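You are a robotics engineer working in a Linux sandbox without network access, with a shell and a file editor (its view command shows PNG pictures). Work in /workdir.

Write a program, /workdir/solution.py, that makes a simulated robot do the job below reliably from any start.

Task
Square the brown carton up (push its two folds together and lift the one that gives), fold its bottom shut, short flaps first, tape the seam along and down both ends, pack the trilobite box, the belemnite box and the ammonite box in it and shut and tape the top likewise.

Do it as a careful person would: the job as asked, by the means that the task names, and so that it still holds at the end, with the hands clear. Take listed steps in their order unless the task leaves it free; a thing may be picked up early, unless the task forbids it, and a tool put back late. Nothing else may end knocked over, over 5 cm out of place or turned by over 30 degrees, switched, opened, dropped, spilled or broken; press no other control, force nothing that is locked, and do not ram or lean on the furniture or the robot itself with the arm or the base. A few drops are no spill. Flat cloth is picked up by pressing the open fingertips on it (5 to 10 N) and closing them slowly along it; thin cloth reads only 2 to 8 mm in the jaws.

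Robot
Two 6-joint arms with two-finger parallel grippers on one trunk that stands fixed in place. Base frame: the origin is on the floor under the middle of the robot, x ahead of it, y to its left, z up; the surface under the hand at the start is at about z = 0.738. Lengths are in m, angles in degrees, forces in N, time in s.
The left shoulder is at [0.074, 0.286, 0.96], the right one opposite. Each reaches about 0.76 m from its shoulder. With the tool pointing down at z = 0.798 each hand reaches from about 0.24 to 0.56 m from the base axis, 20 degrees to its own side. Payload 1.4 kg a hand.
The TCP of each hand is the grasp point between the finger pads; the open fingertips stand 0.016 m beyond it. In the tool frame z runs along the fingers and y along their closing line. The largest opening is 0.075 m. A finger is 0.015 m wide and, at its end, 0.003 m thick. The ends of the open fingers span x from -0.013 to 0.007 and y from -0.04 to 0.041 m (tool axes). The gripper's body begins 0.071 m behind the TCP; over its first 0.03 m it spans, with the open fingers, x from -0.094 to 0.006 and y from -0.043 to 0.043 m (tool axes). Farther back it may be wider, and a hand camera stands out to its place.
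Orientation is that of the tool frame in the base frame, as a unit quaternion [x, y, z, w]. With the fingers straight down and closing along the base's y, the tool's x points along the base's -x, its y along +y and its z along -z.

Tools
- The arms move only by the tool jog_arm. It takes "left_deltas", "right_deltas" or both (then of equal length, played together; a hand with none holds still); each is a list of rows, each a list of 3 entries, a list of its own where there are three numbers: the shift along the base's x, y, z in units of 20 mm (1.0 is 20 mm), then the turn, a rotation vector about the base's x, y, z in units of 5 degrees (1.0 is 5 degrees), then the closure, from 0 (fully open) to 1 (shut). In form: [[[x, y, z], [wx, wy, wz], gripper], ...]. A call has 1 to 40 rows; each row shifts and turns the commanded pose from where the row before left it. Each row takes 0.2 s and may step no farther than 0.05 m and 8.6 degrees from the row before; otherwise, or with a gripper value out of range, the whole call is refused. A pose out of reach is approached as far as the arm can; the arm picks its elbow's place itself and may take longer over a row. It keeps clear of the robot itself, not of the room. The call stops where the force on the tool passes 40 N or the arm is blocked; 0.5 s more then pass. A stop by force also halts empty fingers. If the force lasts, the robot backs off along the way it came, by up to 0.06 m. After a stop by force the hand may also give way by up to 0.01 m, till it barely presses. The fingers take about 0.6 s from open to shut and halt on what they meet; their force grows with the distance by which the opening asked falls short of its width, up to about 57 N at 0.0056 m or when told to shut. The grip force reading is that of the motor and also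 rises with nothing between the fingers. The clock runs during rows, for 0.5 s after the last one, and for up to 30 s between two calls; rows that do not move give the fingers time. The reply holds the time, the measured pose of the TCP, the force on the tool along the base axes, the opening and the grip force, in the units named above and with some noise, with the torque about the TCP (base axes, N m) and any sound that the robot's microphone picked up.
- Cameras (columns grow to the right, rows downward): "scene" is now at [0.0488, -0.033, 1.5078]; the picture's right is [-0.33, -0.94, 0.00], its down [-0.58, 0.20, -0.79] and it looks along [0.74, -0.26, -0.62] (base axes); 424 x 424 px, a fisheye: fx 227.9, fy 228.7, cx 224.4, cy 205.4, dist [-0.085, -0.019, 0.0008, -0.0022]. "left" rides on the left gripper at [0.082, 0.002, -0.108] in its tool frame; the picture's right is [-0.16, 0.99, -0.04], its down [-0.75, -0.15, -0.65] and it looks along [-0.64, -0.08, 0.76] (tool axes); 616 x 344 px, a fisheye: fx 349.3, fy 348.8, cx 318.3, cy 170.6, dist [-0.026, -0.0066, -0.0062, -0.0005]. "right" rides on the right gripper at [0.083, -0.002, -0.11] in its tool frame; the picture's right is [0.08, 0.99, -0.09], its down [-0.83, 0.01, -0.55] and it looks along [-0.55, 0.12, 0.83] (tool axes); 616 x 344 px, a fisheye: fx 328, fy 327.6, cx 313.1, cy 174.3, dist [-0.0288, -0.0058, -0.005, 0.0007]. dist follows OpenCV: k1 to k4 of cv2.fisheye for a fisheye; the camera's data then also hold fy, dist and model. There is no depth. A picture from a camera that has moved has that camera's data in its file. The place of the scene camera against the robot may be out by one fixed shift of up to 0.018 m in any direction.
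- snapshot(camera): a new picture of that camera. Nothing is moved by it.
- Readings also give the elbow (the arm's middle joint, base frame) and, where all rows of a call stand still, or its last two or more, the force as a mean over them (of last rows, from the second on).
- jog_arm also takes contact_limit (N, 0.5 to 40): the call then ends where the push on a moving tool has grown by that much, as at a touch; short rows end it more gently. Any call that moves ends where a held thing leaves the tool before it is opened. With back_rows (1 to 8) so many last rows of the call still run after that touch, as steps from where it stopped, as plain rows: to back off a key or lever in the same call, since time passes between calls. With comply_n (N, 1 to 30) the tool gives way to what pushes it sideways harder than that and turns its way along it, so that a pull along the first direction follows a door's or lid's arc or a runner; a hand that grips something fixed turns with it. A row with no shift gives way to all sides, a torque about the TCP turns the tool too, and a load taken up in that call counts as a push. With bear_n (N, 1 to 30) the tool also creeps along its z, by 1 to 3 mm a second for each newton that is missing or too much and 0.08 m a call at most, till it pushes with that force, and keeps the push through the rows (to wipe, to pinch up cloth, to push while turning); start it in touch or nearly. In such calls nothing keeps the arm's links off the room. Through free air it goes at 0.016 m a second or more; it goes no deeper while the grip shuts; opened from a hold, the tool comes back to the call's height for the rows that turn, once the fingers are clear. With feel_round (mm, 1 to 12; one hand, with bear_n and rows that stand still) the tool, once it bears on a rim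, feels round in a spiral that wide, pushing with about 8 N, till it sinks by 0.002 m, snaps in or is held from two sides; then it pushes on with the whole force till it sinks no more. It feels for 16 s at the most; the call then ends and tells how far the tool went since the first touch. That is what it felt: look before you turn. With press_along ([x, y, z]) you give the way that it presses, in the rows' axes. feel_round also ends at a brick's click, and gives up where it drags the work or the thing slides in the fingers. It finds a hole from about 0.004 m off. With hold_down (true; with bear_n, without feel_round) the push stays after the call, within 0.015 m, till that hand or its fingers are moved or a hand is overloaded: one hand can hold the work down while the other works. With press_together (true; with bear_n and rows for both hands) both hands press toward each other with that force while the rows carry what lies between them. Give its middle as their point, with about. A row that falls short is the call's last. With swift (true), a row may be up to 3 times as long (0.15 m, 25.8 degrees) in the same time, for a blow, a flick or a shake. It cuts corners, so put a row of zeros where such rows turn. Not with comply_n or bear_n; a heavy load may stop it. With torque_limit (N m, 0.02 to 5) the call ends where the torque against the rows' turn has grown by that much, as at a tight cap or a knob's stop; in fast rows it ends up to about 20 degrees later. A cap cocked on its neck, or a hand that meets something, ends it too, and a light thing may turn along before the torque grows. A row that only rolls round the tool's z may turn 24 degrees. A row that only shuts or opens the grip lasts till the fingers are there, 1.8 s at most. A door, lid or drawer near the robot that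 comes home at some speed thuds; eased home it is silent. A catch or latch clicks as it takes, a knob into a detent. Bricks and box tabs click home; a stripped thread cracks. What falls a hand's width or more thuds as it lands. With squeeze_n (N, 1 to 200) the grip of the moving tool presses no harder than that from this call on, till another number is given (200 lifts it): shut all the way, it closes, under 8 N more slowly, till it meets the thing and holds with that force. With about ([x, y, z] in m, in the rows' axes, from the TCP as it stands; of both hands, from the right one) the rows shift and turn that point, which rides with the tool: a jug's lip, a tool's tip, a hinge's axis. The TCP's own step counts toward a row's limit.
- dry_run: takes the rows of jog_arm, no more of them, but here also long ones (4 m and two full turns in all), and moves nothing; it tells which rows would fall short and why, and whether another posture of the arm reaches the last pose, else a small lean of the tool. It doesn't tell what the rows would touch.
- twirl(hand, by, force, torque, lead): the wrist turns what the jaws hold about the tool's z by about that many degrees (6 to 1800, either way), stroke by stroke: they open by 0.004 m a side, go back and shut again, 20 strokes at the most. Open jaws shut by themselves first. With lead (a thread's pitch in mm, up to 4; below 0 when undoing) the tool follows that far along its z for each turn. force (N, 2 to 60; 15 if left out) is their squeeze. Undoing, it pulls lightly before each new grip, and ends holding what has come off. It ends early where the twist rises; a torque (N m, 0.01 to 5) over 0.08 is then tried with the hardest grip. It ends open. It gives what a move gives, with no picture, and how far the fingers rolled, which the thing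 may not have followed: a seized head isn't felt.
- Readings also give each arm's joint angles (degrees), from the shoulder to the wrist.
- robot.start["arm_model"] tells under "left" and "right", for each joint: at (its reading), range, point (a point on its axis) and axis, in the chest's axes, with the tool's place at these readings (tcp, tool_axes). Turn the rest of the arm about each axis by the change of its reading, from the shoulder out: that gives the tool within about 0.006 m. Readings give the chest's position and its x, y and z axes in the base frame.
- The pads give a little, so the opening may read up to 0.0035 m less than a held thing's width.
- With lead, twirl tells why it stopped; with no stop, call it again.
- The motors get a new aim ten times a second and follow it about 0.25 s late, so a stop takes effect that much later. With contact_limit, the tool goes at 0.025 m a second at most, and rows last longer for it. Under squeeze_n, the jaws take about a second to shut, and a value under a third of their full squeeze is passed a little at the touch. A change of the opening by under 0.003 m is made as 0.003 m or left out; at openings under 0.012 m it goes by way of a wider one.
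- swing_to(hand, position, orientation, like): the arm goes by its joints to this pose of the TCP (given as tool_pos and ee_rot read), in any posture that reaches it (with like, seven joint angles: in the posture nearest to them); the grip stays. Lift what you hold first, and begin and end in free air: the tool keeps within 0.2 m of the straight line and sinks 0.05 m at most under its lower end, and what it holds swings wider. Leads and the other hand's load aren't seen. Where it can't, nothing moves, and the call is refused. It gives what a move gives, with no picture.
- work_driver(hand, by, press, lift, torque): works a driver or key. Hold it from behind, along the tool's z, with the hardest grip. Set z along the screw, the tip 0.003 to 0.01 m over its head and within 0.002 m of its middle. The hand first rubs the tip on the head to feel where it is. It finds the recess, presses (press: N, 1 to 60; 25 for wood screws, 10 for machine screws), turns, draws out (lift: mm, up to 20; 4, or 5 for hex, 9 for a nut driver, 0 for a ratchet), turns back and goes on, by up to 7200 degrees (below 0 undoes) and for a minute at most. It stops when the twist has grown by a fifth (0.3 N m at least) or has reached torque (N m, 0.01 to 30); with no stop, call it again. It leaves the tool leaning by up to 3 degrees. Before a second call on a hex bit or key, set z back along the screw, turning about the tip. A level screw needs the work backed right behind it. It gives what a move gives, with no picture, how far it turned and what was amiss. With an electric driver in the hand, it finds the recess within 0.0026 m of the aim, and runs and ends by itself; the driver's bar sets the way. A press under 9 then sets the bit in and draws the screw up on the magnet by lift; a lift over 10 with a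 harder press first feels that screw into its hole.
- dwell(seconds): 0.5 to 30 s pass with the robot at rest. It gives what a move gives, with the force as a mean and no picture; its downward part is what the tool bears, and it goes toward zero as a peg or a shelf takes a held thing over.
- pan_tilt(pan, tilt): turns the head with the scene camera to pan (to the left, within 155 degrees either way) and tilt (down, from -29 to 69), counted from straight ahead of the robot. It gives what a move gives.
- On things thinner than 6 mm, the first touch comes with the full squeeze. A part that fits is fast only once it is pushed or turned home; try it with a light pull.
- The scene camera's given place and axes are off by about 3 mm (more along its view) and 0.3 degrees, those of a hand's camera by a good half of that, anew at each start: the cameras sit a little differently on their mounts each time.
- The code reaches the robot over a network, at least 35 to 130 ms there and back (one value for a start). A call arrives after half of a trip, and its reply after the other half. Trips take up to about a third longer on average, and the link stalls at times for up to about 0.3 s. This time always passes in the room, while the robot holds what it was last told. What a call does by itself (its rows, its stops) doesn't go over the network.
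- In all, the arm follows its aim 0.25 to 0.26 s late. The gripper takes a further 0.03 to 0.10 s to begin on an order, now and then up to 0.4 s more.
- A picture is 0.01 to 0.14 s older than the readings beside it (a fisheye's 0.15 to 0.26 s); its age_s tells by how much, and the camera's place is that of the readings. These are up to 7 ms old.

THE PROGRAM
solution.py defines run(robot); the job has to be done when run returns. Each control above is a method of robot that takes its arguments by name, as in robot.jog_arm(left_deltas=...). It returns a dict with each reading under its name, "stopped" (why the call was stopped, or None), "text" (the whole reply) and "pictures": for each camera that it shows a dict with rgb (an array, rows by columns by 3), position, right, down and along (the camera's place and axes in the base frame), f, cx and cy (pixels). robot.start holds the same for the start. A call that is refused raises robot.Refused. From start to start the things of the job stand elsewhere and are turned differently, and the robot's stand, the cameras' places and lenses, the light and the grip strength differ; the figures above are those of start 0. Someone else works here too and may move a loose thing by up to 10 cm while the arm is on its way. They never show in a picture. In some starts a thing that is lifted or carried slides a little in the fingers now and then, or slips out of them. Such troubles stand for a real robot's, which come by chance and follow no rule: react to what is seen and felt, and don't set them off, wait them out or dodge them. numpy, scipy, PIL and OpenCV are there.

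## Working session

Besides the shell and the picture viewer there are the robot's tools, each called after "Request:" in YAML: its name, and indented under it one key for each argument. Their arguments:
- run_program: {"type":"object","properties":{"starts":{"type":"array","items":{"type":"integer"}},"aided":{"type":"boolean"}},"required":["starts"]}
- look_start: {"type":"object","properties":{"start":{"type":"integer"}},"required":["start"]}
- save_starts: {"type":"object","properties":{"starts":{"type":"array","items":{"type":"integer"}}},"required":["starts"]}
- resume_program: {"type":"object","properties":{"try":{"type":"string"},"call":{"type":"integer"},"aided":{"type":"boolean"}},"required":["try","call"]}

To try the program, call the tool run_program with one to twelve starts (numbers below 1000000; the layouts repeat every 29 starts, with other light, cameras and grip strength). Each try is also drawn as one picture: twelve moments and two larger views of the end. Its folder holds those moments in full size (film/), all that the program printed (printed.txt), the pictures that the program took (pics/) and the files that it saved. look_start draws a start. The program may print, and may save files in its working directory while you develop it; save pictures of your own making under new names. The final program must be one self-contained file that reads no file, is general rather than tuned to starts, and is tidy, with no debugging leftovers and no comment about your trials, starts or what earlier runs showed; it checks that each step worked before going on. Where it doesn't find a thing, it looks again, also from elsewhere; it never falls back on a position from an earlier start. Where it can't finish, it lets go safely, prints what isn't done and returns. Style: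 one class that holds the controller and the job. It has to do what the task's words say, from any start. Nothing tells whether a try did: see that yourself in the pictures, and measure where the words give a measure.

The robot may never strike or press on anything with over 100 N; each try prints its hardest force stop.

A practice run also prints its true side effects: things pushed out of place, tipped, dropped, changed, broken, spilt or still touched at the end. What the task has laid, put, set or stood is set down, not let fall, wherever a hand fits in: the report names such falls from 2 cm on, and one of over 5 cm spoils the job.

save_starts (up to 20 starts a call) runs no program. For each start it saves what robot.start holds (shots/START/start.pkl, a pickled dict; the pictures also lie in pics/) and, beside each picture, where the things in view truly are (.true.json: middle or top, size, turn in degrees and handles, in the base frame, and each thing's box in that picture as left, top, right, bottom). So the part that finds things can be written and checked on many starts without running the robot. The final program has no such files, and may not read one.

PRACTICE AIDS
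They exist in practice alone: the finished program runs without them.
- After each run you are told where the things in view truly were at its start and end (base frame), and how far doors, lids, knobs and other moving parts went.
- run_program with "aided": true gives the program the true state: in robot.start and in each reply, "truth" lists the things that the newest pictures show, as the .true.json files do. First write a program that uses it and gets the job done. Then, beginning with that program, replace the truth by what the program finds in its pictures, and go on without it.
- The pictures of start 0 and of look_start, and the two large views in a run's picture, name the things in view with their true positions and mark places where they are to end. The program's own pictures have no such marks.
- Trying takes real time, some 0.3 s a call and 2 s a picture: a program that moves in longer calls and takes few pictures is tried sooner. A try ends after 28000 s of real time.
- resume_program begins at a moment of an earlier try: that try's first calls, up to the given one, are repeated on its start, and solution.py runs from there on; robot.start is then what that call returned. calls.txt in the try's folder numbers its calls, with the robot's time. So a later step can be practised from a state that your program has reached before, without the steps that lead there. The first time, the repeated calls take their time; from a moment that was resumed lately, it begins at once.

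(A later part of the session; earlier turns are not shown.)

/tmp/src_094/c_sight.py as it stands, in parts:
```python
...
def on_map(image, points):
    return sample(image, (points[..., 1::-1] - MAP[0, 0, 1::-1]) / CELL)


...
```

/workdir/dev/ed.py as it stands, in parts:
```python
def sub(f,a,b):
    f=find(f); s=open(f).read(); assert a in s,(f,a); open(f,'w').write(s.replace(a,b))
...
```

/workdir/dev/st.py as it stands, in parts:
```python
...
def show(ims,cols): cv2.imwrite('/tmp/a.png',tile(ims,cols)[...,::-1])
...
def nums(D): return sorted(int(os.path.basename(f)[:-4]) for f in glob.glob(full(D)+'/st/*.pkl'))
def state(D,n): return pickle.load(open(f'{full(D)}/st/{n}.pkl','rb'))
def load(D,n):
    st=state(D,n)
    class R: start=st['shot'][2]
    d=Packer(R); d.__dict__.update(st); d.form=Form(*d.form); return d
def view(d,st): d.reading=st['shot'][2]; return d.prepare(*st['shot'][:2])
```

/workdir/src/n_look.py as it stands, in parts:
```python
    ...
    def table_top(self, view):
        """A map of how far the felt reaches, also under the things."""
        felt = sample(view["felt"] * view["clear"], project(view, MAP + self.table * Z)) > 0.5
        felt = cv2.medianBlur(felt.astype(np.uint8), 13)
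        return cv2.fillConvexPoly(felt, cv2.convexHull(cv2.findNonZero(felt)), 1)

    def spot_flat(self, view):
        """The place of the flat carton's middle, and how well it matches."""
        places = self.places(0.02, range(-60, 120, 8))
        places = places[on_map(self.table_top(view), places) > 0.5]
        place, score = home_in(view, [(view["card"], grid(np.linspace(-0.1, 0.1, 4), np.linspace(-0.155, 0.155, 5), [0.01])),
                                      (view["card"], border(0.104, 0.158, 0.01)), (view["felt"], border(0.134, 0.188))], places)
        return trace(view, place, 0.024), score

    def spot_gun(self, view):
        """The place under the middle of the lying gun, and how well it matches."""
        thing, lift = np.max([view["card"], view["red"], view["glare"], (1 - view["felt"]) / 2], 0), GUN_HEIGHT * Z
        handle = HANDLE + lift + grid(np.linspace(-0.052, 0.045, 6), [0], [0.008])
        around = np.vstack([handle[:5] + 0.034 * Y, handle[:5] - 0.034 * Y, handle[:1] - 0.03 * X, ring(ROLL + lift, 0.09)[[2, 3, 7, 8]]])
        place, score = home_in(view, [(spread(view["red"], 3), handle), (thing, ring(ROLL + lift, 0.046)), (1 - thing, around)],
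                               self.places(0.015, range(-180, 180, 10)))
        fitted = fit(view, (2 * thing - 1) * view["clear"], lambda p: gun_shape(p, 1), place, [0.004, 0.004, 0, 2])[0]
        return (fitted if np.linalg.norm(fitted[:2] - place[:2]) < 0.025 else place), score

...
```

```bash
cd /workdir && cat dev/st.py dev/pic.py dev/shots.py dev/py dev/ed.py; ls runs/101_start2053/ | head -30; ls shots | wc -l
```

```text
import sys,glob,pickle,os; sys.path[:0]=['/workdir','/workdir/dev']
from solution import *
import solution as S
def tile(ims,cols):
    h=max(i.shape[0] for i in ims); w=max(i.shape[1] for i in ims)
    W=np.zeros((-(-len(ims)//cols)*h,cols*w,3),np.uint8)
    for k,i in enumerate(ims): W[k//cols*h:k//cols*h+i.shape[0],k%cols*w:k%cols*w+i.shape[1]]=np.clip(i,0,255)
    return W
def show(ims,cols): cv2.imwrite('/tmp/a.png',tile(ims,cols)[...,::-1])
def full(D): return D if '/' in D else sorted(glob.glob(f'/workdir/runs/{D}*' if len(D)==3 else f'/workdir/runs/*{D}'))[-1]
def nums(D): return sorted(int(os.path.basename(f)[:-4]) for f in glob.glob(full(D)+'/st/*.pkl'))
def state(D,n): return pickle.load(open(f'{full(D)}/st/{n}.pkl','rb'))
def load(D,n):
    st=state(D,n)
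    class R: start=st['shot'][2]
    d=Packer(R); d.__dict__.update(st); d.form=Form(*d.form); return d
def view(d,st): d.reading=st['shot'][2]; return d.prepare(*st['shot'][:2])
"""pic.py RUN n n .. : saved pictures"""
from st import *
I=[]
for a in sys.argv[1:]:
    if '_' in a: D=glob.glob(f'/workdir/runs/{a}*')[0]; continue
    f=glob.glob(f'{D}/v{[n for n in nums(D) if n>=int(a)][0]:03d}_*.png')[0]; im=cv2.imread(f)[...,::-1]; print(f[-14:],end=' ')
    I.append(cv2.resize(im[60:360,50:410],None,fx=1.3,fy=1.3,interpolation=cv2.INTER_CUBIC) if 'scene' in f else cv2.resize(im,None,fx=.76,fy=.76))
show(I,min(len(I),3))
from st import *
def shots(word,cam,runs='07[7-9]* 0[89]* 1*'):
    """(run, n, state) of the snapshots taken within a method"""
    for D in sorted(sum((glob.glob('/workdir/runs/'+r) for r in runs.split()),[])):
        for n in nums(D):
            if os.path.exists(f'{D}/v{n:03d}_{cam}.png'):
                try: st=state(D,n)
                except Exception: print('bad',D[-14:],n); continue
                if word in st['shot'][3]: yield D,n,st
#!/bin/bash
cd /workdir; PYTHONPATH=$PYTHONPATH:/workdir/dev OMP_NUM_THREADS=1 OPENBLAS_NUM_THREADS=1 python3 "$@"
def sub(f,a,b):
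    f=find(f); s=open(f).read(); assert a in s,(f,a); open(f,'w').write(s.replace(a,b))
def between(f,a,b,new):
    f=find(f); s=open(f).read(); i=s.index(a); j=s.index(b,i+1) if b else len(s); open(f,'w').write(s[:i]+new+s[j:])
def find(f):
    import glob; return f if '/' in f else glob.glob(f'/workdir/src/{f}*')[0]
def add(f,new): open(find(f),'a').write(new)
calls.txt
film
film.png
log.txt
pics
printed.txt
solution.py
st
v003_scene.png
v006_left.png
v009_left.png
v012_left.png
v015_left.png
v019_right.png
v022_right.png
v025_right.png
v028_right.png
v030_scene.png
v033_right.png
v035_scene.png
v037_scene.png
v039_scene.png
v041_scene.png
49
```

```bash
cd /workdir && cat src/c_sight.py src/b_shapes.py
```

```text
# Pictures. A view is a picture with its camera's place, axes and lens.
def view_of(picture):
    u, _, v = np.linalg.svd(np.array([picture[key] for key in ("right", "down", "along")], float).T)
    return {"rgb": np.asarray(picture["rgb"], np.float32), "position": np.array(picture["position"], float),
            "axes": u @ v, "focus": np.array([picture["f"], picture["fy"]]),
            "middle": np.array([picture["cx"], picture["cy"]]), "lens": np.r_[picture["dist"][::-1], 1]}


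def project(view, points):
    q = (points - view["position"]) @ view["axes"]
    radius = np.hypot(q[..., 0], q[..., 1]) + 1e-9
    angle = np.arctan2(radius, q[..., 2])
    bent = angle * np.polyval(view["lens"], np.minimum(angle, 1.2) ** 2)
    return q[..., :2] * (bent / radius)[..., None] * view["focus"] + view["middle"]


def ground(view, pixels, z):
    """Where the rays through these pixels reach the height z."""
    m = (pixels - view["middle"]) / view["focus"]
    angle = bent = np.linalg.norm(m, axis=-1, keepdims=True) + 1e-9
    for _ in range(8):
        angle = bent / np.polyval(view["lens"], np.minimum(angle, 1.2) ** 2)
    rays = np.concatenate([m * np.sin(angle) / bent, np.cos(angle)], -1) @ view["axes"].T
    return view["position"] + rays * ((z - view["position"][2]) / rays[..., 2])[..., None]


def sample(image, pixels):
    """An image's values at these pixels; 0 outside it."""
    flat = pixels.reshape(-1, 2).astype(np.float32)
    rows = np.resize(flat, (len(flat) // 512 + 1, 512, 2))
    values = cv2.remap(image.astype(np.float32), rows, None, cv2.INTER_LINEAR)
    return values.reshape(-1, *image.shape[2:])[:len(flat)].reshape(pixels.shape[:-1] + image.shape[2:])


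def on_map(image, points):
    return sample(image, (points[..., 1::-1] - MAP[0, 0, 1::-1]) / CELL)


def spread(image, size):
    return cv2.dilate(image.astype(np.float32), cv2.getStructuringElement(cv2.MORPH_ELLIPSE, (size, size)))


def ramp(value, low, high):
    return np.clip((value - low) / (high - low), 0, 1)


def silhouette(view, boxes, corner=0, zoom=1, shape=None):
    mask = np.zeros(shape or view["rgb"].shape[:2], np.uint8)
    for outline in project(view, np.array([centre + (CORNERS * half) @ axes.T for centre, axes, half in boxes]).reshape(-1, 8, 3)):
        hull = cv2.convexHull(np.round(((outline - corner + 0.5) * zoom - 0.5) * 16).astype(np.int32))
        cv2.fillConvexPoly(mask, hull, 1, cv2.LINE_8, 4)
    return mask


def classify(view, table, brown, felt):
    """Add to a view how much each pixel looks like felt, card, red plastic or glare, from 0 to 1."""
    rgb = view["rgb"] + 8
    spots = project(view, grid(np.arange(0.25, 0.62, 0.01), np.arange(-0.7, 0.3, 0.01), [table]))
    colours = sample(np.log(cv2.blur(rgb, (3, 3))), np.vstack([view["middle"], spots[sample(view["clear"], spots) > 0.99]]))
    if felt is None:
        redness = colours @ [1.2, -1, 0]
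        felt = np.median(colours[redness <= np.percentile(redness, 25)], 0)
    for _ in range(3):
        off = colours - felt
        felt = np.median([felt, *colours[(np.ptp(off, axis=1) < 0.12) & (np.abs(off.mean(1)) < 0.4)]], 0)
    tint = np.log(cv2.GaussianBlur(rgb, (0, 0), 0.6)) - felt
    warmth = rgb[..., 0] - 1.2 * np.exp(felt[0] - felt[2]) * rgb[..., 2]
    view["green"], view["tint"], off = felt, tint, tint
    for _ in range(4):
        view["felt"] = ramp(np.linalg.norm(np.diff(off), axis=-1), 0.2, 0.1) * ramp(np.abs(off.mean(-1)), 0.7, 0.45)
        weight = (view["felt"] * view["clear"])[..., None] * np.ones(3, np.float32)
        off = tint - cv2.blur(tint * weight, (31, 31)) / (cv2.blur(weight, (31, 31)) + 0.1)
    view["card"] = spread(ramp(tint[..., 0] - tint[..., 2], 0.6 * brown, 0.75 * brown), 3) * ramp(warmth / np.maximum(spread(warmth, 3), 5), 0.15, 0.85)
    view["red"] = ramp(np.log(rgb[..., 0] * rgb[..., 1:].min(-1) / rgb[..., 1] ** 2), 0.08, 0.24)
    view["glare"] = ramp(rgb.min(-1), 195, 225)


def search(view, probes, places):
    """The place at which the probes (an image and points of the thing, each) read most, and its score, 1 at best."""
    readings = [sample(np.dstack([(2 * image - 1) * view["clear"], view["clear"]]), project(view, at_all(places, points))).mean(1)
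                for image, points in probes]
    readings = np.array([reading[:, 0] / (0.15 + 0.85 * reading[:, 1]) for reading in readings])
    scores = (readings.mean(0) + readings.min(0)) / 2
    return places[scores.argmax()], scores.max()


def home_in(view, probes, places):
    for step in (0.008, 0.003, 0.001):
        place, score = search(view, probes, places)
        places = place + grid(*[np.arange(-2, 3) * step] * 2, [0], np.arange(-2, 3) * step * 400)
    return search(view, probes, places)


def fit(view, weights, shape, start, steps):
    """The parameters whose shape covers most weight, and the share that this is of all the weight around it."""
    cols, rows, width, height = cv2.boundingRect(spread(silhouette(view, shape(start)), 81).astype(np.uint8))
    if not width:
        return start, 0.0
    window = cv2.resize(weights[rows:rows + height, cols:cols + width].astype(np.float32), None, fx=3, fy=3)

    def covered(parameters):
        return window[silhouette(view, shape(parameters), (cols, rows), 3, window.shape) > 0]

    best, moves = np.array(start, float), np.diag(steps)[np.nonzero(steps)]
    most = covered(best).sum()
    for scale in 0.5 ** np.arange(6):
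        for _ in range(8):
            before = most
            for move in np.vstack([moves, -moves]) * scale:
                gain = covered(best + move).sum()
                if gain > most:
                    best, most = best + move, gain
            if most == before:
                break
    return best, most / (window[window > 0].sum() + 500)


def trace(view, near, reach):
    """The place, near this one, where the flat carton's outline best follows steps from bright to dark."""
    points, normals = flat_outline()
    light = np.dstack([np.log(cv2.blur(view["rgb"][..., 0] + 8, (3, 3))), view["clear"]])
    for step in (0.008, 0.0035):
        span, reach = np.arange(-reach, reach + 0.001, step), 0.0105
        places = near + grid(span, span, [0], np.arange(-2, 3) * step * 300)
        inner, outer = (sample(light, project(view, at_all(places, points + side * normals))) for side in (-step, step))
        near = least(places, (inner[..., 1] * outer[..., 1] * (0.3 - ramp(inner[..., 0] - outer[..., 0], 0.1, 0.6))).sum(1))
    return near


def edge_pixels(view, points, normals, reach):
    """Where a bright face gives way to dark near these points of its outline, the way out there, and which show it."""
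    pixels = project(view, points)
    out = unit(project(view, points + 0.002 * normals) - pixels)
    offsets = np.arange(-reach - 4, reach + 4.1, 0.5)
    lines = pixels[:, None] + offsets[:, None] * out[:, None]
    light, clear = sample(cv2.GaussianBlur(view["rgb"][..., 0], (0, 0), 0.6), lines), sample(view["clear"], lines)
    light = np.maximum(light, 0.55 * light[:, :4].mean(1, keepdims=True))
    drop = (light[:, 4:-12] - light[:, 12:-4]) * clear[:, 14:-2] * np.linspace(1, 0.5, len(offsets) - 16)
    around = drop.argmax(1)[:, None] + np.arange(2, 15)
    profile = np.take_along_axis(light, around, 1)
    slope = np.maximum(-np.diff(profile), 0) ** 2 + 1e-6
    found = pixels + out * ((offsets[around[:, 1:]] - 0.25) * slope).sum(1, keepdims=True) / slope.sum(1, keepdims=True)
    return found, out, (np.take_along_axis(clear, around, 1).min(1) > 0.99) & (profile[:, -1] < 0.7 * profile[:, 0])


def resect(view, place, shown):
    """The camera's pose from the flat carton that lies at a place and seems to lie at another, and how firmly that fixes it."""
    points, normals = flat_outline()
    points, normals, turn = at(place, points), normals @ frame(place)[1].T, rot("z", place[3] - shown[3])
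    position, axes = place[:3] + turn @ (view["position"] - shown[:3]), turn @ view["axes"]

    def moved(by):
        return dict(view, position=position + by[:3] / 1000, axes=turn_by(by[3:6]) @ axes)

    def misfit(by):
        off = ((project(moved(by), points[seen]) - pixels[seen]) * out[seen]).sum(1) + by[6]
        return np.r_[by / [30, 30, 30, 5, 5, 5, 0.5], off / (1 + (4 * off / reach) ** 2) ** 0.4]

    change = np.zeros(7)
    for reach in (3, 2) if view["camera"] == "scene" else (14, 10, 6, 3, 2):
        pixels, out, seen = edge_pixels(moved(change), points, normals, reach)
        result = least_squares(misfit, change, max_nfev=15)
        change = result.x
    if (np.abs(result.fun[7:]) < 0.5).sum() < max(35, 0.85 * seen.sum()):
        return None
    doubt = np.linalg.inv(result.jac.T @ result.jac)[:6, :6] + np.diag([1.2] * 3 + [0.25] * 3) ** 2
    return moved(change)["position"], moved(change)["axes"], np.linalg.inv(np.linalg.cholesky(doubt))


def labels(view, centre, reach, step):
    """The white labels that lie at the height of this centre and near it: place, length and tint of each one's frame."""
    span = np.arange(-reach, reach, step)
    pixels = project(view, centre + grid(span, span, [0])).reshape(len(span), -1, 2)
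    light = sample(view["rgb"].min(-1), pixels)
    closing = np.ones((int(0.007 / step) | 1,) * 2)
    white = cv2.morphologyEx(light, cv2.MORPH_CLOSE, closing)
    white = cv2.morphologyEx(white, cv2.MORPH_OPEN, cv2.getStructuringElement(cv2.MORPH_ELLIPSE, (int(0.012 / step) | 1,) * 2))
    white = (white > 0.76 * spread(white, int(0.024 / step) | 1)) & (white > 90)
    found = []
    for contour in cv2.findContours(white.astype(np.uint8), cv2.RETR_LIST, cv2.CHAIN_APPROX_NONE)[0]:
        m = cv2.moments(contour)
        if m["m00"] * step ** 2 < 0.0008:
            continue
        spreads, ways = np.linalg.eigh(np.array([[m["mu02"], m["mu11"]], [m["mu11"], m["mu20"]]]) / m["m00"])
        width, length = (np.sqrt(12 * spreads) + 1) * step
        if 0.045 < length < 0.08 and 1.3 < length / width < 2.6 and m["m00"] > 0.9 * 12 * np.sqrt(spreads.prod()):
            middle = centre + np.array([m["m01"], m["m10"], 0]) / m["m00"] * step - [reach, reach, 0]
            place = np.r_[middle, wrap(heading(ways[:, 1]), 180)]
            lid, label = (np.median(sample(view["rgb"] + 8, project(view, at(place, border(length / 2 + d, width / 2 + d)))), 0)
                          for d in (0.006, -0.005))
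            found.append((place, length, np.log(lid / label) - np.log(lid / label).mean()))
    return found


# The things. The carton's x runs along its short walls and its y along its long walls, from the middle of its foot.
LONG, SHORT, WALL, FLAP, CARD = 0.2, 0.14, 0.091, 0.07, 0.0035
TUBE = WALL / 2 + FLAP + 0.001
UPENDED, UPRIGHT = WALL + FLAP + 0.001, WALL + CARD
FLAT = [(0.005 * Z, np.eye(3), np.array([TUBE - 0.001, (LONG + SHORT) / 2 - 0.002, 0.005]))]
FACES = {"left": Y, "right": -Y, "near": -X, "far": X}
CORNERS = np.array([[i, j, k] for i in (-1, 1) for j in (-1, 1) for k in (-1, 1)])
# The gun's x runs from its handle to its roller; z points up from its middle as it lies.
GUN_HEIGHT, GUN_WEIGHT = 0.029, 4.5
HANDLE, ROLL, ROLLER = np.array([[-0.092, -0.0175, 0], [0.034, 0.0075, 0], [0.141, -0.05, 0]])
GUN = [(HANDLE, np.eye(3), np.array([0.062, 0.011, 0.016])),
       (np.array([0.105, -0.037, 0]), rot("z", -10), np.array([0.047, 0.016, 0.025]))] + [
    (ROLL, rot("z", turn), np.array([0.052, 0.0215, 0.025])) for turn in (0, 45, 90, 135)]
PLATE = [(np.array([0.02, -0.004, -0.027]), np.eye(3), np.array([0.064, 0.03, 0.001])),
         (np.array([0.103, -0.018, -0.027]), rot("z", -42), np.array([0.05, 0.014, 0.001]))]
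RED_PARTS = [(HANDLE, np.eye(3), np.array([0.062, 0.01, 0.016]))] + [
    (ROLL + 0.026 * Z, rot("z", turn), np.array([0.0365, 0.0098, 0.0002])) for turn in range(0, 180, 30)]
GUN_BALLS = np.array([[x, -0.0175, 0, 0.017] for x in (-0.138, -0.11, -0.08, -0.05)]
                     + [[0.034 + x, 0.0075 + y, 0, 0.028] for x in (-0.024, 0.024) for y in (-0.024, 0.024)]
                     + [[0.14, y, z, 0.014] for y in (-0.05, -0.025) for z in (-0.014, 0.014)])
# The gun's axes and the height of its middle as it lies on its proper face (1), on the other one (-1), or stands on its rim.
RESTS = {1: (np.eye(3), GUN_HEIGHT), -1: (rot("x", 180), GUN_HEIGHT), 2: (rot("y", -6) @ rot("x", 90), 0.046),
         3: (rot("y", 142) @ rot("x", 90), 0.082), 4: (rot("y", 201) @ rot("x", 90), 0.05)}
LEAFLET = [(np.array([0.1, 0, 0.095]), rot("y", 18), np.array([0.065, 0.21, 0.15]))]
BOARD = [(0.007 * Z, np.eye(3), np.array([0.062, 0.14, 0.007]))]
TABLE = [(np.array([0.65, -0.2, -0.05]), np.eye(3), np.array([0.5, 1, 0.05]))]
# A box's place is the middle of its lid.
BOX_HEIGHT, BOARD_HEIGHT, BOX_WEIGHT = 0.036, 0.008, 1.1
BOX = [(-BOX_HEIGHT / 2 * Z, np.eye(3), np.array([0.04, 0.025, BOX_HEIGHT / 2]))]
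SPECIMENS = {"trilobite": [-0.12, -0.02, 0.14], "belemnite": [-0.055, 0.1, -0.045], "ammonite": [0.26, -0.12, -0.14]}


def gun_shape(place, face, parts=GUN):
    turn, height = RESTS[face]
    return placed(place, [(turn @ centre + height * Z, turn @ axes, half) for centre, axes, half in parts])


def frame(place):
    """Origin and axes that belong to a place (x, y, z, heading)."""
    return np.array(place[:3], float), rot("z", place[3])


def at(place, *point):
    origin, axes = frame(place)
    return origin + np.squeeze(np.array(point, float)) @ axes.T


def at_all(places, points):
    return places[:, None, :3] + points @ rot("z", -places[:, 3])


def placed(place, boxes):
    origin, axes = frame(place)
    return [(origin + axes @ centre, axes @ own, half) for centre, own, half in boxes]


def slab(start, end, across, half_width, half_thickness=0.002):
    along = unit(end - start)
    return ((start + end) / 2, np.stack([across, along, np.cross(across, along)], 1),
            np.array([half_width, np.linalg.norm(end - start) / 2, half_thickness]))


def folds(angle):
    """The folds of the lying carton, opened so far: lower left, lower right, upper right, upper left."""
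    lower = np.array([[0, LONG / 2, CARD], [0, -LONG / 2, CARD]])
    return np.vstack([lower, lower[::-1] + SHORT * rot("x", -angle) @ -Y])


def lying_carton(angle, height):
    """Its four sides, with the open end toward the robot; the rim would stand at this height."""
    corners = folds(angle) + (height - UPENDED) / 2 * X
    return [slab(corners[i - 1], corners[i], X, (height + FLAP) / 2, CARD) for i in range(4)]


def wall(face, skew):
    """The middle of a wall's foot and its outward normal, where the short walls are so far from square."""
    normal, turn = FACES[face], rot("z", skew)
    return (turn @ normal * SHORT / 2, normal) if normal[0] else (normal * LONG / 2, turn @ normal)


def flap_point(height, skew, face, angle, radius, out):
    """A point of an upper flap, bent in so far, of the standing carton with its rim at this height."""
    (foot, normal), c, s = wall(face, skew), np.cos(np.radians(angle)), np.sin(np.radians(angle))
    return foot + (height - CARD * abs(FACES[face][1])) * Z + radius * (c * Z - s * normal) + out * (c * normal + s * Z)


def standing_carton(height, flaps, skew):
    """Its four flaps, then its four walls, then its floor if it is upright."""
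    tops, walls = [], []
    for face, angle in zip(FACES, flaps):
        across, half = np.cross(Z, wall(face, skew)[1]), (LONG if FACES[face][0] else SHORT) / 2
        tops.append(slab(*(flap_point(height, skew, face, angle, r, CARD / 2) for r in (0, FLAP)), across, half - 0.004))
        hinge = flap_point(height, skew, face, 0, 0, CARD / 2)
        walls.append(slab(hinge * [1, 1, 0], hinge, across, half))
    return tops + walls + [(CARD * Z, np.eye(3), np.array([SHORT / 2, LONG / 2, CARD]))] * (height == UPRIGHT)


# Flat, lying or standing; the height of the upper rim when it stands; the angles of the upper flaps; how far from square.
Form = namedtuple("Form", "posture rim flaps skew")


def shears(form):
    """Whether the opened carton has no folded flaps yet that keep it square."""
    return form.posture != "flat" and form.rim == UPENDED and min(form.flaps[:2]) < 45


def carton_shape(form):
    if form.posture == "standing":
        return standing_carton(form.rim, form.flaps, form.skew)
    return FLAT if form.posture == "flat" else lying_carton(90 + form.skew, form.rim)


def flat_outline():
    """Points on the outline of the flat carton's upper face, from its middle, and the outward normal at each."""
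    middle, end = LONG / 2 - SHORT, -LONG / 2 - SHORT
    edges = [([-0.036, LONG / 2], [0.036, LONG / 2], Y), ([-0.039, end], [0.039, end], -Y)]
    for k in (-1, 1):
        edges += [([0.055 * k, LONG / 2 - CARD], [0.105 * k, LONG / 2 - CARD], Y),
                  ([0.055 * k, end + CARD], [0.108 * k, end + CARD], -Y),
                  ([(TUBE - CARD) * k, LONG / 2 - 0.012], [(TUBE - CARD) * k, middle + 0.012], k * X),
                  ([0.055 * k, middle + CARD], [0.105 * k, middle + CARD], -Y),
                  ([0.055 * k, middle - CARD], [0.105 * k, middle - CARD], Y),
                  ([TUBE * k, middle - 0.012], [TUBE * k, end + 0.012], k * X)]
    runs = [np.linspace(a, b, int(np.hypot(*np.subtract(a, b)) / 0.012) + 1) for a, b, _ in edges]
    points = np.vstack(runs)
    return (np.c_[points, np.interp(points[:, 1], [middle, LONG / 2], [2 * CARD + 0.005, 2 * CARD])] + SHORT / 2 * Y,
            np.vstack([[edge[2]] * len(run) for edge, run in zip(edges, runs)]))


def ring(centre, radius, count=10):
    return centre + radius * rot("z", np.arange(count) * 360 / count)[:, :, 0]


def border(half_x, half_y, z=0.0, count=5):
    steps = np.linspace(-0.85, 0.85, count)
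    return np.vstack([grid(steps * half_x, [-half_y, half_y], [z]), grid([-half_x, half_x], steps * half_y, [z])])


def apart(change):
    """About how far a thing's corners move with this change of its place."""
    return np.linalg.norm(np.r_[change[:2], wrap(change[3]) / 700])


CELL = 0.005
MAP = grid(np.arange(170) * CELL + 0.05, np.arange(320) * CELL - 1.05, [0]).reshape(170, 320, 3)
```

```bash
cd /workdir && cat > dev/t_g0.py <<'E'
from st import *
D=sys.argv[1]; n=nums(D)[0]
d=load(D,n); v=view(d,state(D,n))
print(d.spot_gun(v))
d2=load(D,nums(D)[1]); print(d2.gun)
d3=load(D,30); print(d3.gun); v3=view(d3,state(D,n)); print(d3.spot_gun(v3))
c=lambda i:cv2.resize(i[120:330,200:410].astype(np.float32),None,fx=2.2,fy=2.2,interpolation=cv2.INTER_CUBIC)
show([c(v['rgb']),c(np.dstack([v3['red'],v3['felt'],v3['card']])*255*(0.4+0.6*v3['clear'][...,None]))],2)
E
dev/py dev/t_g0.py 101_start2053
```

```text
(array([ 0.394  , -0.50575,  0.74   ,  1.     ]), np.float32(0.83551824))
[ 0.394   -0.50575  0.74     1.     ]
[   0.213125     -0.55375       0.73525199 -178.95      ]
(array([ 0.39375   , -0.5135    ,  0.73525199,  1.8375    ]), np.float32(0.83111453))
```

View /tmp/a.png

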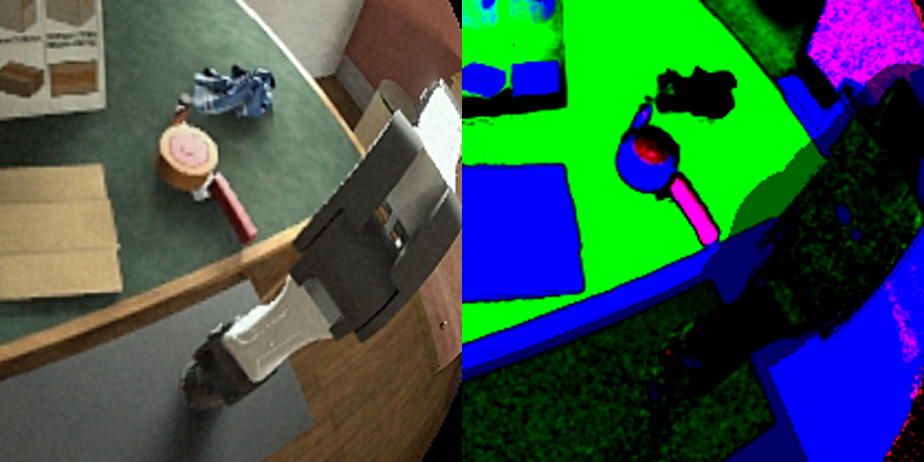

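```bash
cd /workdir && cat > /tmp/e.py <<'E'
from ed import *
sub('n_','''        places = self.places(0.02, range(-60, 120, 8))
        places = places[on_map(self.table_top(view), places) > 0.5]
''','''        places = self.on_table(view, self.places(0.02, range(-60, 120, 8)))
''')
sub('n_','''    def spot_flat(self, view):''','''    def on_table(self, view, places):
        return places[on_map(cv2.erode(self.table_top(view), np.ones((13, 13))), places) > 0.5]

    def spot_flat(self, view):''')
sub('n_','''                               self.places(0.015, range(-180, 180, 10)))''','''                               self.on_table(view, self.places(0.015, range(-180, 180, 10))))''')
E
dev/py /tmp/e.py; dev/re; dev/lr 101_start2056 62 100; cat src/o_carton.py
```

```text
62 t113 unfold<prise l [499,-79,735] e[4,1,5] F[0,-4,-2] | r [466,-272,874] e[-1,-6,0] F[1,5,-3] C=[479,-177,806] lw=94 ltf=5
! prise True 
63 t114 overbend r [467,-273,873] e[0,-7,-1] F[0,2,-5] C=[479,-176,806]
64 t116 overbend l [503,-55,801] e[4,0,1] C=[479,-176,804]
65 t120 travel<rest l [280,456,993] e[-2,2,3] 
66 t124 overbend r [482,-182,834] e[-1,-19,21] F[0,3,-11] C=[487,-132,784] lw=135
67 t124 overbend r [482,-183,833] e[-1,-20,21] F[0,2,-13] 
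69 t143 overbend r [464,-289,869] e[0,-2,-4] F[0,1,0] C=[477,-179,804] lw=93
70 t144 overbend r [465,-289,930] e[2,-2,-4] C=[476,-180,804] lw=92
 # 71 scene C=[476,-180,804,-10,0]
 seen [480,-174] -11 moved 6 q0.97 err[4,5]-1
== 3 turning its bottom up call 72
! plan_stand (0.463 left ([386,-116,881] z[0.27,-0.93,-0.23]x[0.84,0.35,-0.41]) [450,-210,730,10]) 1.2s
73 t148 travel<rest r [278,-453,992] e[-3,2,2] 
74 t155 travel<stand_up l [337,-122,866] e[-7,2,-12] w42 
 seen [480,-174] -11 moved 0 q0.97 err[4,5]-1
76 t157 stand_up l [387,-115,885] e[0,1,4] w42 
77 t160 jaws<stand_up l [387,-118,888] e[0,-2,7] w12 C=[478,-181,804,-11,0] bbf=-5 lw=91
78 t162 stand_up l [389,-159,962] e[-1,0,-5] w3 C=[450,-202,844,-3,25] bbf=-3 lw=88
79 t168 stand_up l [507,-158,958] e[5,2,8] w3 C=[446,-207,850,10,88] bbf=2 lw=85
80 t169 jaws<stand_up l [506,-158,954] e[4,2,5] w30 C=[450,-206,847,10,90] bbf=1
81 t171 stand_up l [509,-173,1003] e[3,2,7] w30 
82 t176 travel<rest l [279,455,991] e[-2,0,1] w30 
 seen [454,-203] 10 moved 8 q0.96 err[3,3]0
! is_open False 
 seen [496,-203] 5 moved 40 sk-13 q0.88 err[46,3]-5
! plan_stand (0.256 right ([394,-211,881] z[0.86,-0.27,-0.44]x[-0.22,-0.96,0.16]) [450,-210,730,40]) 1.3s
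84 t179 travel<rest l [278,455,991] e[-3,0,1] w30 
85 t184 travel<stand_up r [365,-244,931] e[2,-28,58] w43 C=[440,-139,859,4,78] rbf=9 lw=82
 SWING 86 right None
87 t186 travel<stand_up r [365,-246,977] e[0,-2,5] w41 C=[448,-142,851,-1,90] rbf=1 lw=83
88 t187 travel<stand_up r [360,-221,871] e[-4,-4,-3] w41 
 seen [500,-132] -5 moved 72 sk-13 q0.91 err[52,10]-4
! plan_stand (0.416 left ([398,-123,881] z[0.37,-0.9,-0.23]x[0.8,0.43,-0.41]) [450,-210,730,25]) 1.3s
90 t195 travel<rest r [282,-455,988] e[1,0,-2] w41 C=[450,-144,851,0,90]
91 t201 travel<stand_up l [360,-150,945] e[3,-15,67] w42 C=[428,-228,847,29,90] lbf=-2 lw=97
 SWING 92 left None
93 t203 travel<stand_up l [361,-150,995] e[1,0,10] w42 C=[428,-229,847,30,90] lbf=-1 lw=96
94 t205 travel<stand_up l [363,-149,946] e[7,-14,68] w42 lbf=1
 SWING 95 left None
96 t207 travel<stand_up l [363,-149,997] e[-1,0,12] w42 
97 t208 travel<stand_up l [363,-149,945] e[6,-14,67] w42 C=[429,-228,847,30,90] lbf=2
 SWING 98 left None
99 t210 travel<stand_up l [363,-149,995] e[0,0,10] w42 C=[429,-229,847,30,90] lbf=1
TROUBLE the arm's way is blocked

    # ------------------------------------------------------------------ the carton between two fingertips

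    def grasp(self):
        return HUGS[self.form.rim if self.form.posture == "standing" else self.form.posture]

    def outline(self):
        x, y, _ = np.abs([centre + (CORNERS * half) @ axes.T for centre, axes, half in carton_shape(self.form)]).max((0, 1))
        return np.vstack([border(x, y, 0.008, 7), CORNERS[1::2] * [x, y, 0.008]])

    def contact(self, hand, place, half, gap=0.0):
        """Where a fingertip is at this gap from the card, of which a wide one leads upward, and the way it presses."""
        way = -Z if self.form.posture == "flat" and half < 0.15 else SIDE[hand] * frame(place)[1][:, 1]
        return at(place, -SIDE[hand] * half * Y) - min(gap, 0.027) * way + lack(0.027, gap) * Z, way

    def hug(self, half, *stops, trims=None, step=0.02, turn=6.0):
        """Lead both fingertips through stops: the place between them, the hands' axes, their gap to the card, their force."""
        paths = {hand: [] for hand in SIDE}
        for place, axes, gap, force in stops:
            for hand, path in paths.items():
                p, way = self.contact(hand, place, half, gap)
                path.append((p + (trims[hand] * Z if trims else 0), axes[hand], force * way))
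        return self.sweep(paths, step=step, turn=turn)

    def flank(self, half, place, axes, gap=0.04):
        """Bring the shut fingertips near the card and look; return by how much the carton's place differs."""
        before, self.closure = self.carton, {hand: 1.0 for hand in SIDE}
        contacts = {hand: self.contact(hand, place, half, gap) for hand in SIDE}
        self.travel({hand: (p + 0.025 * (1 + way[2]) * Z, axes[hand]) for hand, (p, way) in contacts.items()})
        self.track()
        return self.carton - before

    def feel_table(self):
        """Touch the felt with both fingertips, to learn their heights."""
        stops = {}
        for hand in SIDE:
            p, axes = self.aimed(hand, TIP)
            low = np.r_[p[:2], self.table + np.abs(axes[2, :2]) @ [0.006, 0.003]]
            stops[hand] = [(low + 0.006 * Z, axes), (low - 0.002 * Z, axes, -3 * Z)]
        self.sweep(stops, step=0.006)
        for hand in SIDE:
            self.shift[hand] = self.shift[hand] - np.clip(self.miss(hand)[2] - 0.001, -0.008, 0.008) * Z
        self.sweep({hand: own[:1] for hand, own in stops.items()})

    def plan_shove(self, goal):
        """The squeeze that takes the carton nearest to a goal: its ease, half its width, the places and hands' axes on the way."""
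        way, shape, (*size, height, _) = goal - self.carton, carton_shape(self.form), self.grasp()
        t = np.linspace(0, 1, int(max(abs(way[3]) / 10, np.linalg.norm(way[:2]) / 0.025)) + 2)[:, None]
        courses = [self.carton + way * np.minimum(t * [k, k, 1, j], 1) - np.minimum(2 - np.abs(4 * t - 2), 1) * [back, aside, 0, 0]
                   for back, aside in ((0, 0), (0.025, 0), (0, 0.025), (0.025, 0.025), (0.045, 0)) for k, j in ((1, 1), (2.5, 1), (1, 2.5))]
        places = least(courses, [lack(self.room(own, self.outline(), "carton")[0], 0.02).sum() + i / 3000 for i, own in enumerate(courses)])
        best = -np.inf, -1, None, None
        for quarter in range(4):
            first, half = wrap(self.carton[3] + 90 * quarter), size[1 - quarter % 2]
            own = places + [0, 0, height, first - self.carton[3]]
            own = own[np.cumprod(np.abs(own[:, 3] - 5) < 68) > 0]
            if len(own) < 2 or quarter % 2 and (self.form.posture == "lying" or shears(self.form)):
                continue
            axes, eases = {}, {}
            for hand, side in SIDE.items():
                twist = own[:, 3:] + SQUEEZES[:, 0] - SQUEEZES[:, 4] * (own[:, 3:] - first)
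                axes[hand], eases[hand] = squeeze_axes(side, twist, *SQUEEZES[:, 1:4].T), np.ones(twist.shape)
                if self.form.posture == "flat":
                    eases[hand][axes[hand][..., 2, 2] > -0.77] = -1
                for i, place in enumerate(own):
                    alive = eases[hand][i] > -0.1
                    eases[hand][i:, alive] = np.minimum(eases[hand][i, alive], self.ease(
                        hand, self.contact(hand, place, half, 0.003)[0], axes[hand][i, alive], carton=placed(places[i], shape)))
            both = np.min([ease.max(1) for ease in eases.values()], 0)
            scores = t[:len(own), 0] * (1 + abs(way[3]) / 90) + 0.5 * both - 6 * lack(both, 0.2)
            last = scores[1:].argmax() + 1
            if scores[last] > best[0]:
                picks = {hand: np.argmax(np.minimum(eases[hand][last], 0.6) - np.abs(SQUEEZES[:, 1]) / 400
                                         + (axes[hand][0] * self.aim[hand][1]).sum((1, 2)) / 20) for hand in SIDE}
                best = scores[last], both[last], half, [(own[i], {hand: axes[hand][i, picks[hand]] for hand in SIDE}) for i in range(last + 1)]
        return best[1:]

    def draw_in(self):
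        """With one fingertip, bring the carton nearer to where both hands reach it."""
        (*size, height, force), flat, options = self.grasp(), self.form.posture == "flat", []
        for quarter, way in enumerate(rot("z", self.carton[3] + 90 * np.arange(4)) @ X):
            p = at(self.carton, height * Z) - (not flat) * (size[quarter % 2] + 0.02) * way
            gain = way @ unit([0.3, -0.1, self.table] - self.carton[:3])
            for hand in SIDE if gain > 0.3 and size[quarter % 2] else ():
                axes, ease = self.stance(hand, [p], rot("z", heading(p - shoulder(hand))) @ rot("y", -10) @ DOWN)
                if ease > -0.1:
                    options.append((gain + ease, hand, p, axes, way))
        if not options:
            raise Trouble("the carton is out of reach")
        _, hand, p, axes, way = max(options, key=lambda option: option[0])
        self.closure[hand] = 1.0
        self.rest(MATE[hand])
        self.travel({hand: (p + 0.03 * Z, axes)})
        self.move(hand, *[(p + by * way, axes, -force * flat * Z) for by in (0, 0.055)], (p + 0.045 * way + 0.04 * Z, axes), step=0.01)
        self.set_carton(self.carton + np.r_[0.04 * way, 0])
        self.rest(hand)
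        self.track()

    def shove(self, goal, within=0.02):
        """Move and turn the carton on the table until it is at a place."""
        for _ in range(12):
            if apart(goal - self.carton) < within:
                return
            for target in (goal, self.carton - [0.03, 0, 0, 0], np.r_[(self.carton + IDEAL)[:2] / 2, self.carton[2:]]):
                ease, half, stops = self.plan_shove(target)
                if ease > -0.1:
                    break
            else:
                self.draw_in()
                continue
            end = self.carton + stops[-1][0] - stops[0][0]
            error = self.flank(half, *stops[0])
            if apart(error) < 0.03:
                stops = [(place + error * share, axes) for (place, axes), share in zip(stops, np.linspace(1, 0, len(stops)))]
                force = self.grasp()[3]
                self.hug(half, (*stops[0], 0.012, 0), (*stops[0], 0, 0), (*stops[0], 0, force), step=0.01)
                self.hug(half, *[(*stop, 0, force) for stop in stops + stops[-1:] * 2], *[(*stops[-1], gap, 0) for gap in (0, 0.02, 0.06)])
                self.set_carton(end)
                self.track()
        raise Trouble("the carton can't be brought into place")

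    def choose_spot(self):
        """The place for the standing carton: near the ideal, with room to turn it and to swing it over."""
        places = self.places(0.01, [0])
        places[:, 3] = IDEAL[3]
        outline = np.vstack([ring(0.01 * Z, 0.125, 24), ring(0.01 * Z, 0.05), ring(0.12 * Z, 0.17, 16)]) * [0.8, 1, 1]
        things, felt = self.room(places, outline, "carton", "gun")
        stretch = lack(0.675, np.linalg.norm(places[:, :2] - shoulder("left")[:2], axis=1))
        return least(places, (places - IDEAL)[:, :2] ** 2 @ [32, 12] + 3 * lack(things, 0.05) + 8 * lack(things, 0.025)
                     + 6 * lack(felt, 0.01) + 9 * stretch)

    def flat_place(self, *skip):
        """The place near its spot where the flat carton has room, and the left hand gets at its left fold."""
        places = self.places(0.01, range(-25, 11, 5), self.spot, 0.2)
        things, felt = self.room(places, np.vstack([self.outline(), grid([-0.03, 0.03], [-0.22, 0.2], [0.008])]), "carton", *skip)
        cost = (np.linalg.norm(places[:, :2] - at(self.spot, 0.01, -0.04, 0)[:2], axis=1) + np.abs(places[:, 3] + 15) / 400
                + 5 * lack(things, 0.025) + 4 * lack(felt, -0.03))
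        places, cost = places[np.argsort(cost)[:900]], np.sort(cost)[:900]
        tips = at_all(places, np.array([[0, 0.14, 0.014], [0, 0.18, 0.006]]))
        ease = np.max([self.ease("left", tips, squeeze_axes(-1, places[:, 3:], pitch, lean), carton=[]).min(1)
                       for pitch in (-12, 0, 12) for lean in (28, 37)], 0)
        return least(places, cost + lack(ease, 0.3))

    def square_up(self):
        """Push the flat carton's folds together, lift the right one and bend it past square, so that it stays square."""
        self.park_gun(self.flat_place("gun"))
        goal = self.flat_place()
        for height in (0.0092, 0.0085, 0.01, 0.0075, 0.011, 0.006, 0.0125) * 2:
            self.shove(goal, 0.018)
            if self.prise(height):
                self.overbend()
                if abs(self.form.skew) < 45:
                    return
                self.set_carton(np.r_[at(self.carton, 0, -SHORT / 2, 0), self.carton[3]], posture="flat")
                self.track()
        raise Trouble("the carton doesn't open")

    def prise(self, height):
        """Open the flat carton half way, with a fingertip at this height on its right fold; False if it stays flat."""
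        place, half = self.carton, (LONG + SHORT) / 2
        axes = {hand: self.stance(hand, at(place, grid([0], -side * (half + np.array([0.002, 0.011])), [0.006])),
                                  squeeze_axes(side, place[3], 0, 31 - 4 * side), touch=("table", "carton", "board"))[0]
                for hand, side in SIDE.items()}
        if apart(self.flank(half, place, axes, 0.011)) > 0.006:
            return False
        self.feel_table()
        trims = {"left": -0.006, "right": height - 0.0005}
        for _ in range(4):
            self.hug(half, (place, axes, 0.009, 0), trims=trims, step=0.004)
            self.settle("right", within=0.001, tries=2)
            self.hug(half, (place, axes, 0, 3), trims=trims, step=0.004)
            left, right = (self.pose(hand, TIP)[0][2] - self.table for hand in SIDE)
            shut = self.span()
            held = abs(shut - 2 * half) < 0.01 and left < 0.008 and right < height + 0.0035
            self.note(shut, left, right)
            if not held or abs(right - height) < 0.0016:
                break
            trims["right"] -= 0.6 * np.clip(right - height, -0.005, 0.005)
        if held:
            trims = {"left": -0.004, "right": trims["right"] - 0.008}
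            self.set_carton(np.r_[at(place, 0, SHORT / 2, 0), place[3]], posture="lying", skew=-88)
            self.unfold(axes, trims, (6, 12), (10, 14), (12, 21), (15, 19), (20, 13), (27, 10), (35, 8), (42, 7), (50, 6))
            self.note(shut - self.span())
            if 0.018 < shut - self.span() < 0.05:
                self.unfold(axes, trims, *[(angle, 4) for angle in range(55, 96, 5)])
                return True
            self.unfold(axes, trims, (20, 4), (2, 3))
        self.hug(half, (place + [0, 0, 0.012, 0], axes, 0.01, 0), (place + [0, 0, 0.03, 0], axes, 0.01, 0))
        self.set_carton(place, posture="flat")
        self.track()
        return False

    def span(self):
        return np.linalg.norm(self.pose("left", TIP)[0] - self.pose("right", TIP)[0])

    def unfold(self, axes, trims, *stages):
        """Follow the right fold through these angles, while pushing the folds together with these forces."""
        stops = {hand: [] for hand in SIDE}
        for angle, force in stages:
            left, _, right, _ = at(self.carton, folds(angle))
            stops["left"].append((left + trims["left"] * Z, axes["left"], force * (unit(right - left) * [1, 1, 0] - 0.08 * Z)))
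            stops["right"].append((right + trims["right"] * Z, axes["right"], force * unit(left - right)))
        self.sweep(stops)

    def overbend(self):
        """With the right hand alone, bend the opened carton on as far as it goes, and let it spring back."""
        place, (_, axes), hand = self.carton, frame(self.carton), self.aim["right"][1]

        def stop(angle, along, onward=0.0):
            wall = axes @ rot("x", -angle)
            return (at(place, folds(angle)[2]), axes @ rot("x", -0.6 * np.clip(angle - 95, 0, 35)) @ axes.T @ hand,
                    wall @ [0, along, onward])

        self.move("right", stop(95, 4, 1))
        p, own = self.aimed("left", TIP)
        self.move("left", (p + axes @ [0, 0.012, 0.006], own), (p + axes @ [0, 0.025, 0.07], own))
        self.set_carton(place, skew=0)
        self.rest("left")
        self.move("right", *[stop(angle, 4, 0.6) for angle in range(100, 131, 5)], *[stop(angle, 2.4, 1.4) for angle in (135, 140, 143, 146, 146)])
        self.move("right", stop(146, 3.5, 2.5))
        self.call("dwell", seconds=15)
        self.move("right", *[stop(angle, 1.5, 0.6) for angle in range(140, 85, -6)])
        self.nudge("right", 0.06 * Z, step=0.01)
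        self.track()

    def plan_stand(self, place):
        """How easily the carton that lies here is stood up by its top flap; by which hand, through which poses, and where."""
        ways = grid(range(-60, 61, 10), np.arange(-0.06, 0.07, 0.02), (90, -90), (12, 20, 28))
        holds = rot("z", ways[:, 0]) @ rot("y", -90) @ rot("z", ways[:, 2]) @ DOWN
        arms = [0.013 - self.form.rim - FLAP, 0, SHORT + 1.5 * CARD] + ways[:, 1:2] * Y
        first, options = np.r_[at(place, self.form.rim - WALL / 2, 0, 0), place[3]], []
        *lower, upper = placed(place, carton_shape(self.form))
        for turn in (0, -15, 15, -30, 30):
            goal, poses = self.spot + [0, 0, 0, turn], []
            last = np.r_[at(goal, -SHORT / 2 - CARD, 0, 0), goal[3]]
            for angle, rise in ((0, 0.005), (28, 0.005), (45, 0.02), (60, 0.02), (75, 0.02), (87, 0.016), (87, -0.007), (87, 0.045)):
                edge, axes = frame(first + (last - first) * min(angle / 75, 1))
                poses.append((edge + arms @ (axes @ rot("y", angle)).T + rise * Z, axes @ rot("y", np.maximum(angle, ways[:, 3])) @ holds))
            for hand in SIDE:
                ease = np.min([self.ease(hand, poses[0][0] - back * frame(first)[1][:, 0], poses[0][1], TCP, opening=opening, carton=sides)
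                               for back, opening, sides in ((0, 0.04, lower), (0.045, 0.04, lower), (0, 0.09, [upper]))]
                              + [self.ease(hand, *pose, TCP, carton=[]) for pose in poses[1:]], 0)
                score = np.minimum(ease, 0.4 + ease / 5) - np.abs(ways) @ [1 / 500, 1.5, 0, 1 / 300] / 2 - abs(turn) / 200
                options.append((score.max(), hand, [(p[score.argmax()], axes[score.argmax()]) for p, axes in poses], goal))
        return max(options, key=lambda option: option[0])

    def lying_place(self, turn):
        """The place with this heading, near its spot, where the lying carton has room."""
        places = self.places(0.01, [turn], self.spot, 0.12)
        things, felt = self.room(places, self.outline(), "carton")
        return least(places, np.linalg.norm((places - self.spot)[:, :2] * [2, 1], axis=1) + 8 * lack(things, 0.02) + 4 * lack(felt, -0.04))

    def stand_up(self):
        """Take the lying carton by its top flap and stand it on its far end."""
        for _ in range(7):
            if self.form.posture == "standing":
                return
            ease, hand, poses, goal = self.plan_stand(self.carton)
            if ease < 0.05:
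                self.shove(max(map(self.lying_place, (-30, -15, 20, 35)), key=lambda place: self.plan_stand(place)[0]))
                _, hand, poses, goal = self.plan_stand(self.carton)
            before, flap, (p, axes) = self.carton, self.obstacles["carton"][3][0], poses[0]
            self.rest(MATE[hand])
            self.closure[hand] = 0.45
            self.travel({hand: (p - 0.045 * frame(before)[1][:, 0], axes)}, TCP)
            if self.track() > 0.02:
                continue
            self.move(hand, (p + self.obstacles["carton"][3][0] - flap, axes), point=TCP, step=0.012)
            self.jaws(hand, 0, squeeze_n=12)
            self.move(hand, poses[1], point=TCP, step=0.012, turn=3)
            held = 0.0015 < self.width(hand) and self.move(hand, *poses[2:-1], point=TCP, step=0.009, turn=3, squeeze_n=30)
            self.jaws(hand, 0.03)
            self.nudge(hand, 0.052 * Z if held else -0.03 * frame(before)[1][:, 0], step=0.015)
            self.set_carton(goal, posture="standing", flaps=(0, 0, 0, 0))
            self.rest(hand)
            view = self.look()
            self.track(view)
            if not self.is_open(view):
                self.set_carton(before, posture="lying")
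                self.track(view)
        raise Trouble("the carton can't be stood up")

    def lay_down(self):
        """Tip the upended carton over between two fingertips on its short walls, so that its open end faces the robot."""
        half = LONG / 2 + CARD
        arc = np.array([[-0.025, 0.11, 0], [-0.045, 0.14, 15], [-0.06, 0.157, 40], [-0.025, 0.146, 40], [0.01, 0.13, 40], [0.045, 0.097, 40]])
        options = grid(range(-70, -9, 15), range(-20, 41, 15), (30, 40, 52), (-30, 0, 30))
        for _ in range(5):
            self.shove(self.spot, 0.03)
            places, holds = np.array([np.r_[at(self.carton, x, 0, z), self.carton[3]] for x, z, _ in arc]), {}
            turns = rot("z", self.carton[3]) @ rot("y", arc[:, 2])
            for hand, side in SIDE.items():
                own = rot("y", options[:, 0]) @ squeeze_axes(side, side * options[:, 1], 0, *options[:, 2:].T)
                ease = np.min([self.ease(hand, self.contact(hand, place, half, 0.002)[0], turn @ own,
                                         carton=placed(place, [(TCP, np.eye(3), np.array([0.13, half, 0.11]))]))
                               for place, turn in zip(places, turns)], 0)
                holds[hand] = least(own, np.abs(options - [-55, 20, 40, 0]).sum(1) / 400 - np.minimum(ease, 0.7))
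                self.note(hand, ease.max())
            stances = [{hand: turn @ holds[hand] for hand in SIDE} for turn in turns]
            error = self.flank(half, places[0], stances[0])
            if apart(error) > 0.03:
                continue
            stops = list(zip(places + error, stances))
            self.hug(half, (*stops[0], 0.015, 0), (*stops[0], 0, 0), (*stops[0], 0, 9), step=0.01)
            self.hug(half, *[(*stop, 0, 9) for stop in stops[1:3]], step=0.009, turn=4)
            self.peek()
            self.hug(half, *[(*stop, 0, 9) for stop in stops[3:]], (*stops[-1], 0, 0), (*stops[-1], 0.025, 0), step=0.009)
            self.set_carton(np.r_[at(self.carton, 0.04, 0, 0), self.carton[3]], posture="lying", rim=UPRIGHT)
            self.rest(*SIDE)
            view = self.look()
            self.track(view, posture="standing", flaps=(0, 0, 0, 0))
            if self.is_open(view):
                return
            self.track(view, rim=UPENDED, flaps=(90, 90, 90, 90))
            stripe = self.stripe(view, grid([0], np.linspace(-0.08, 0.08, 9), [UPENDED + CARD]))
            if (stripe > 0.5 * TAPED).sum() < 5 or not self.is_taped():
                return self.track(view, posture="lying", rim=UPRIGHT)
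        raise Trouble("the carton can't be tipped over")
```

```bash
cd /workdir && dev/py dev/pic.py 101_start2056 72 82 88 94
```

```text
v072_scene.png v083_scene.png v089_scene.png Traceback (most recent call last):
  File "/workdir/dev/pic.py", line 6, in <module>
    f=glob.glob(f'{D}/v{[n for n in nums(D) if n>=int(a)][0]:03d}_*.png')[0]; im=cv2.imread(f)[...,::-1]; print(f[-14:],end=' ')
                        ~~~~~~~~~~~~~~~~~~~~~~~~~~~~~~~~~^^^
IndexError: list index out of range
```

View /tmp/a.png

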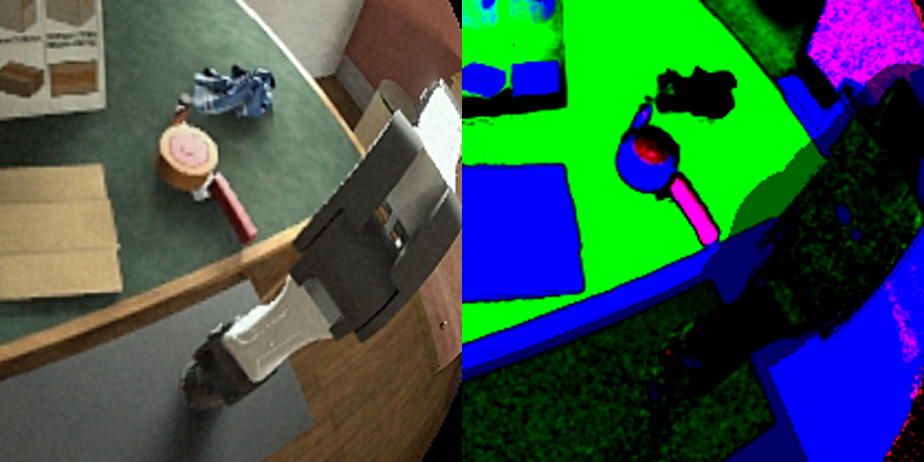

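```bash
cd /workdir && dev/py dev/pic.py 101_start2056 72 82 101_start2057 82
```

```text
v072_scene.png v083_scene.png v082_scene.png 
```

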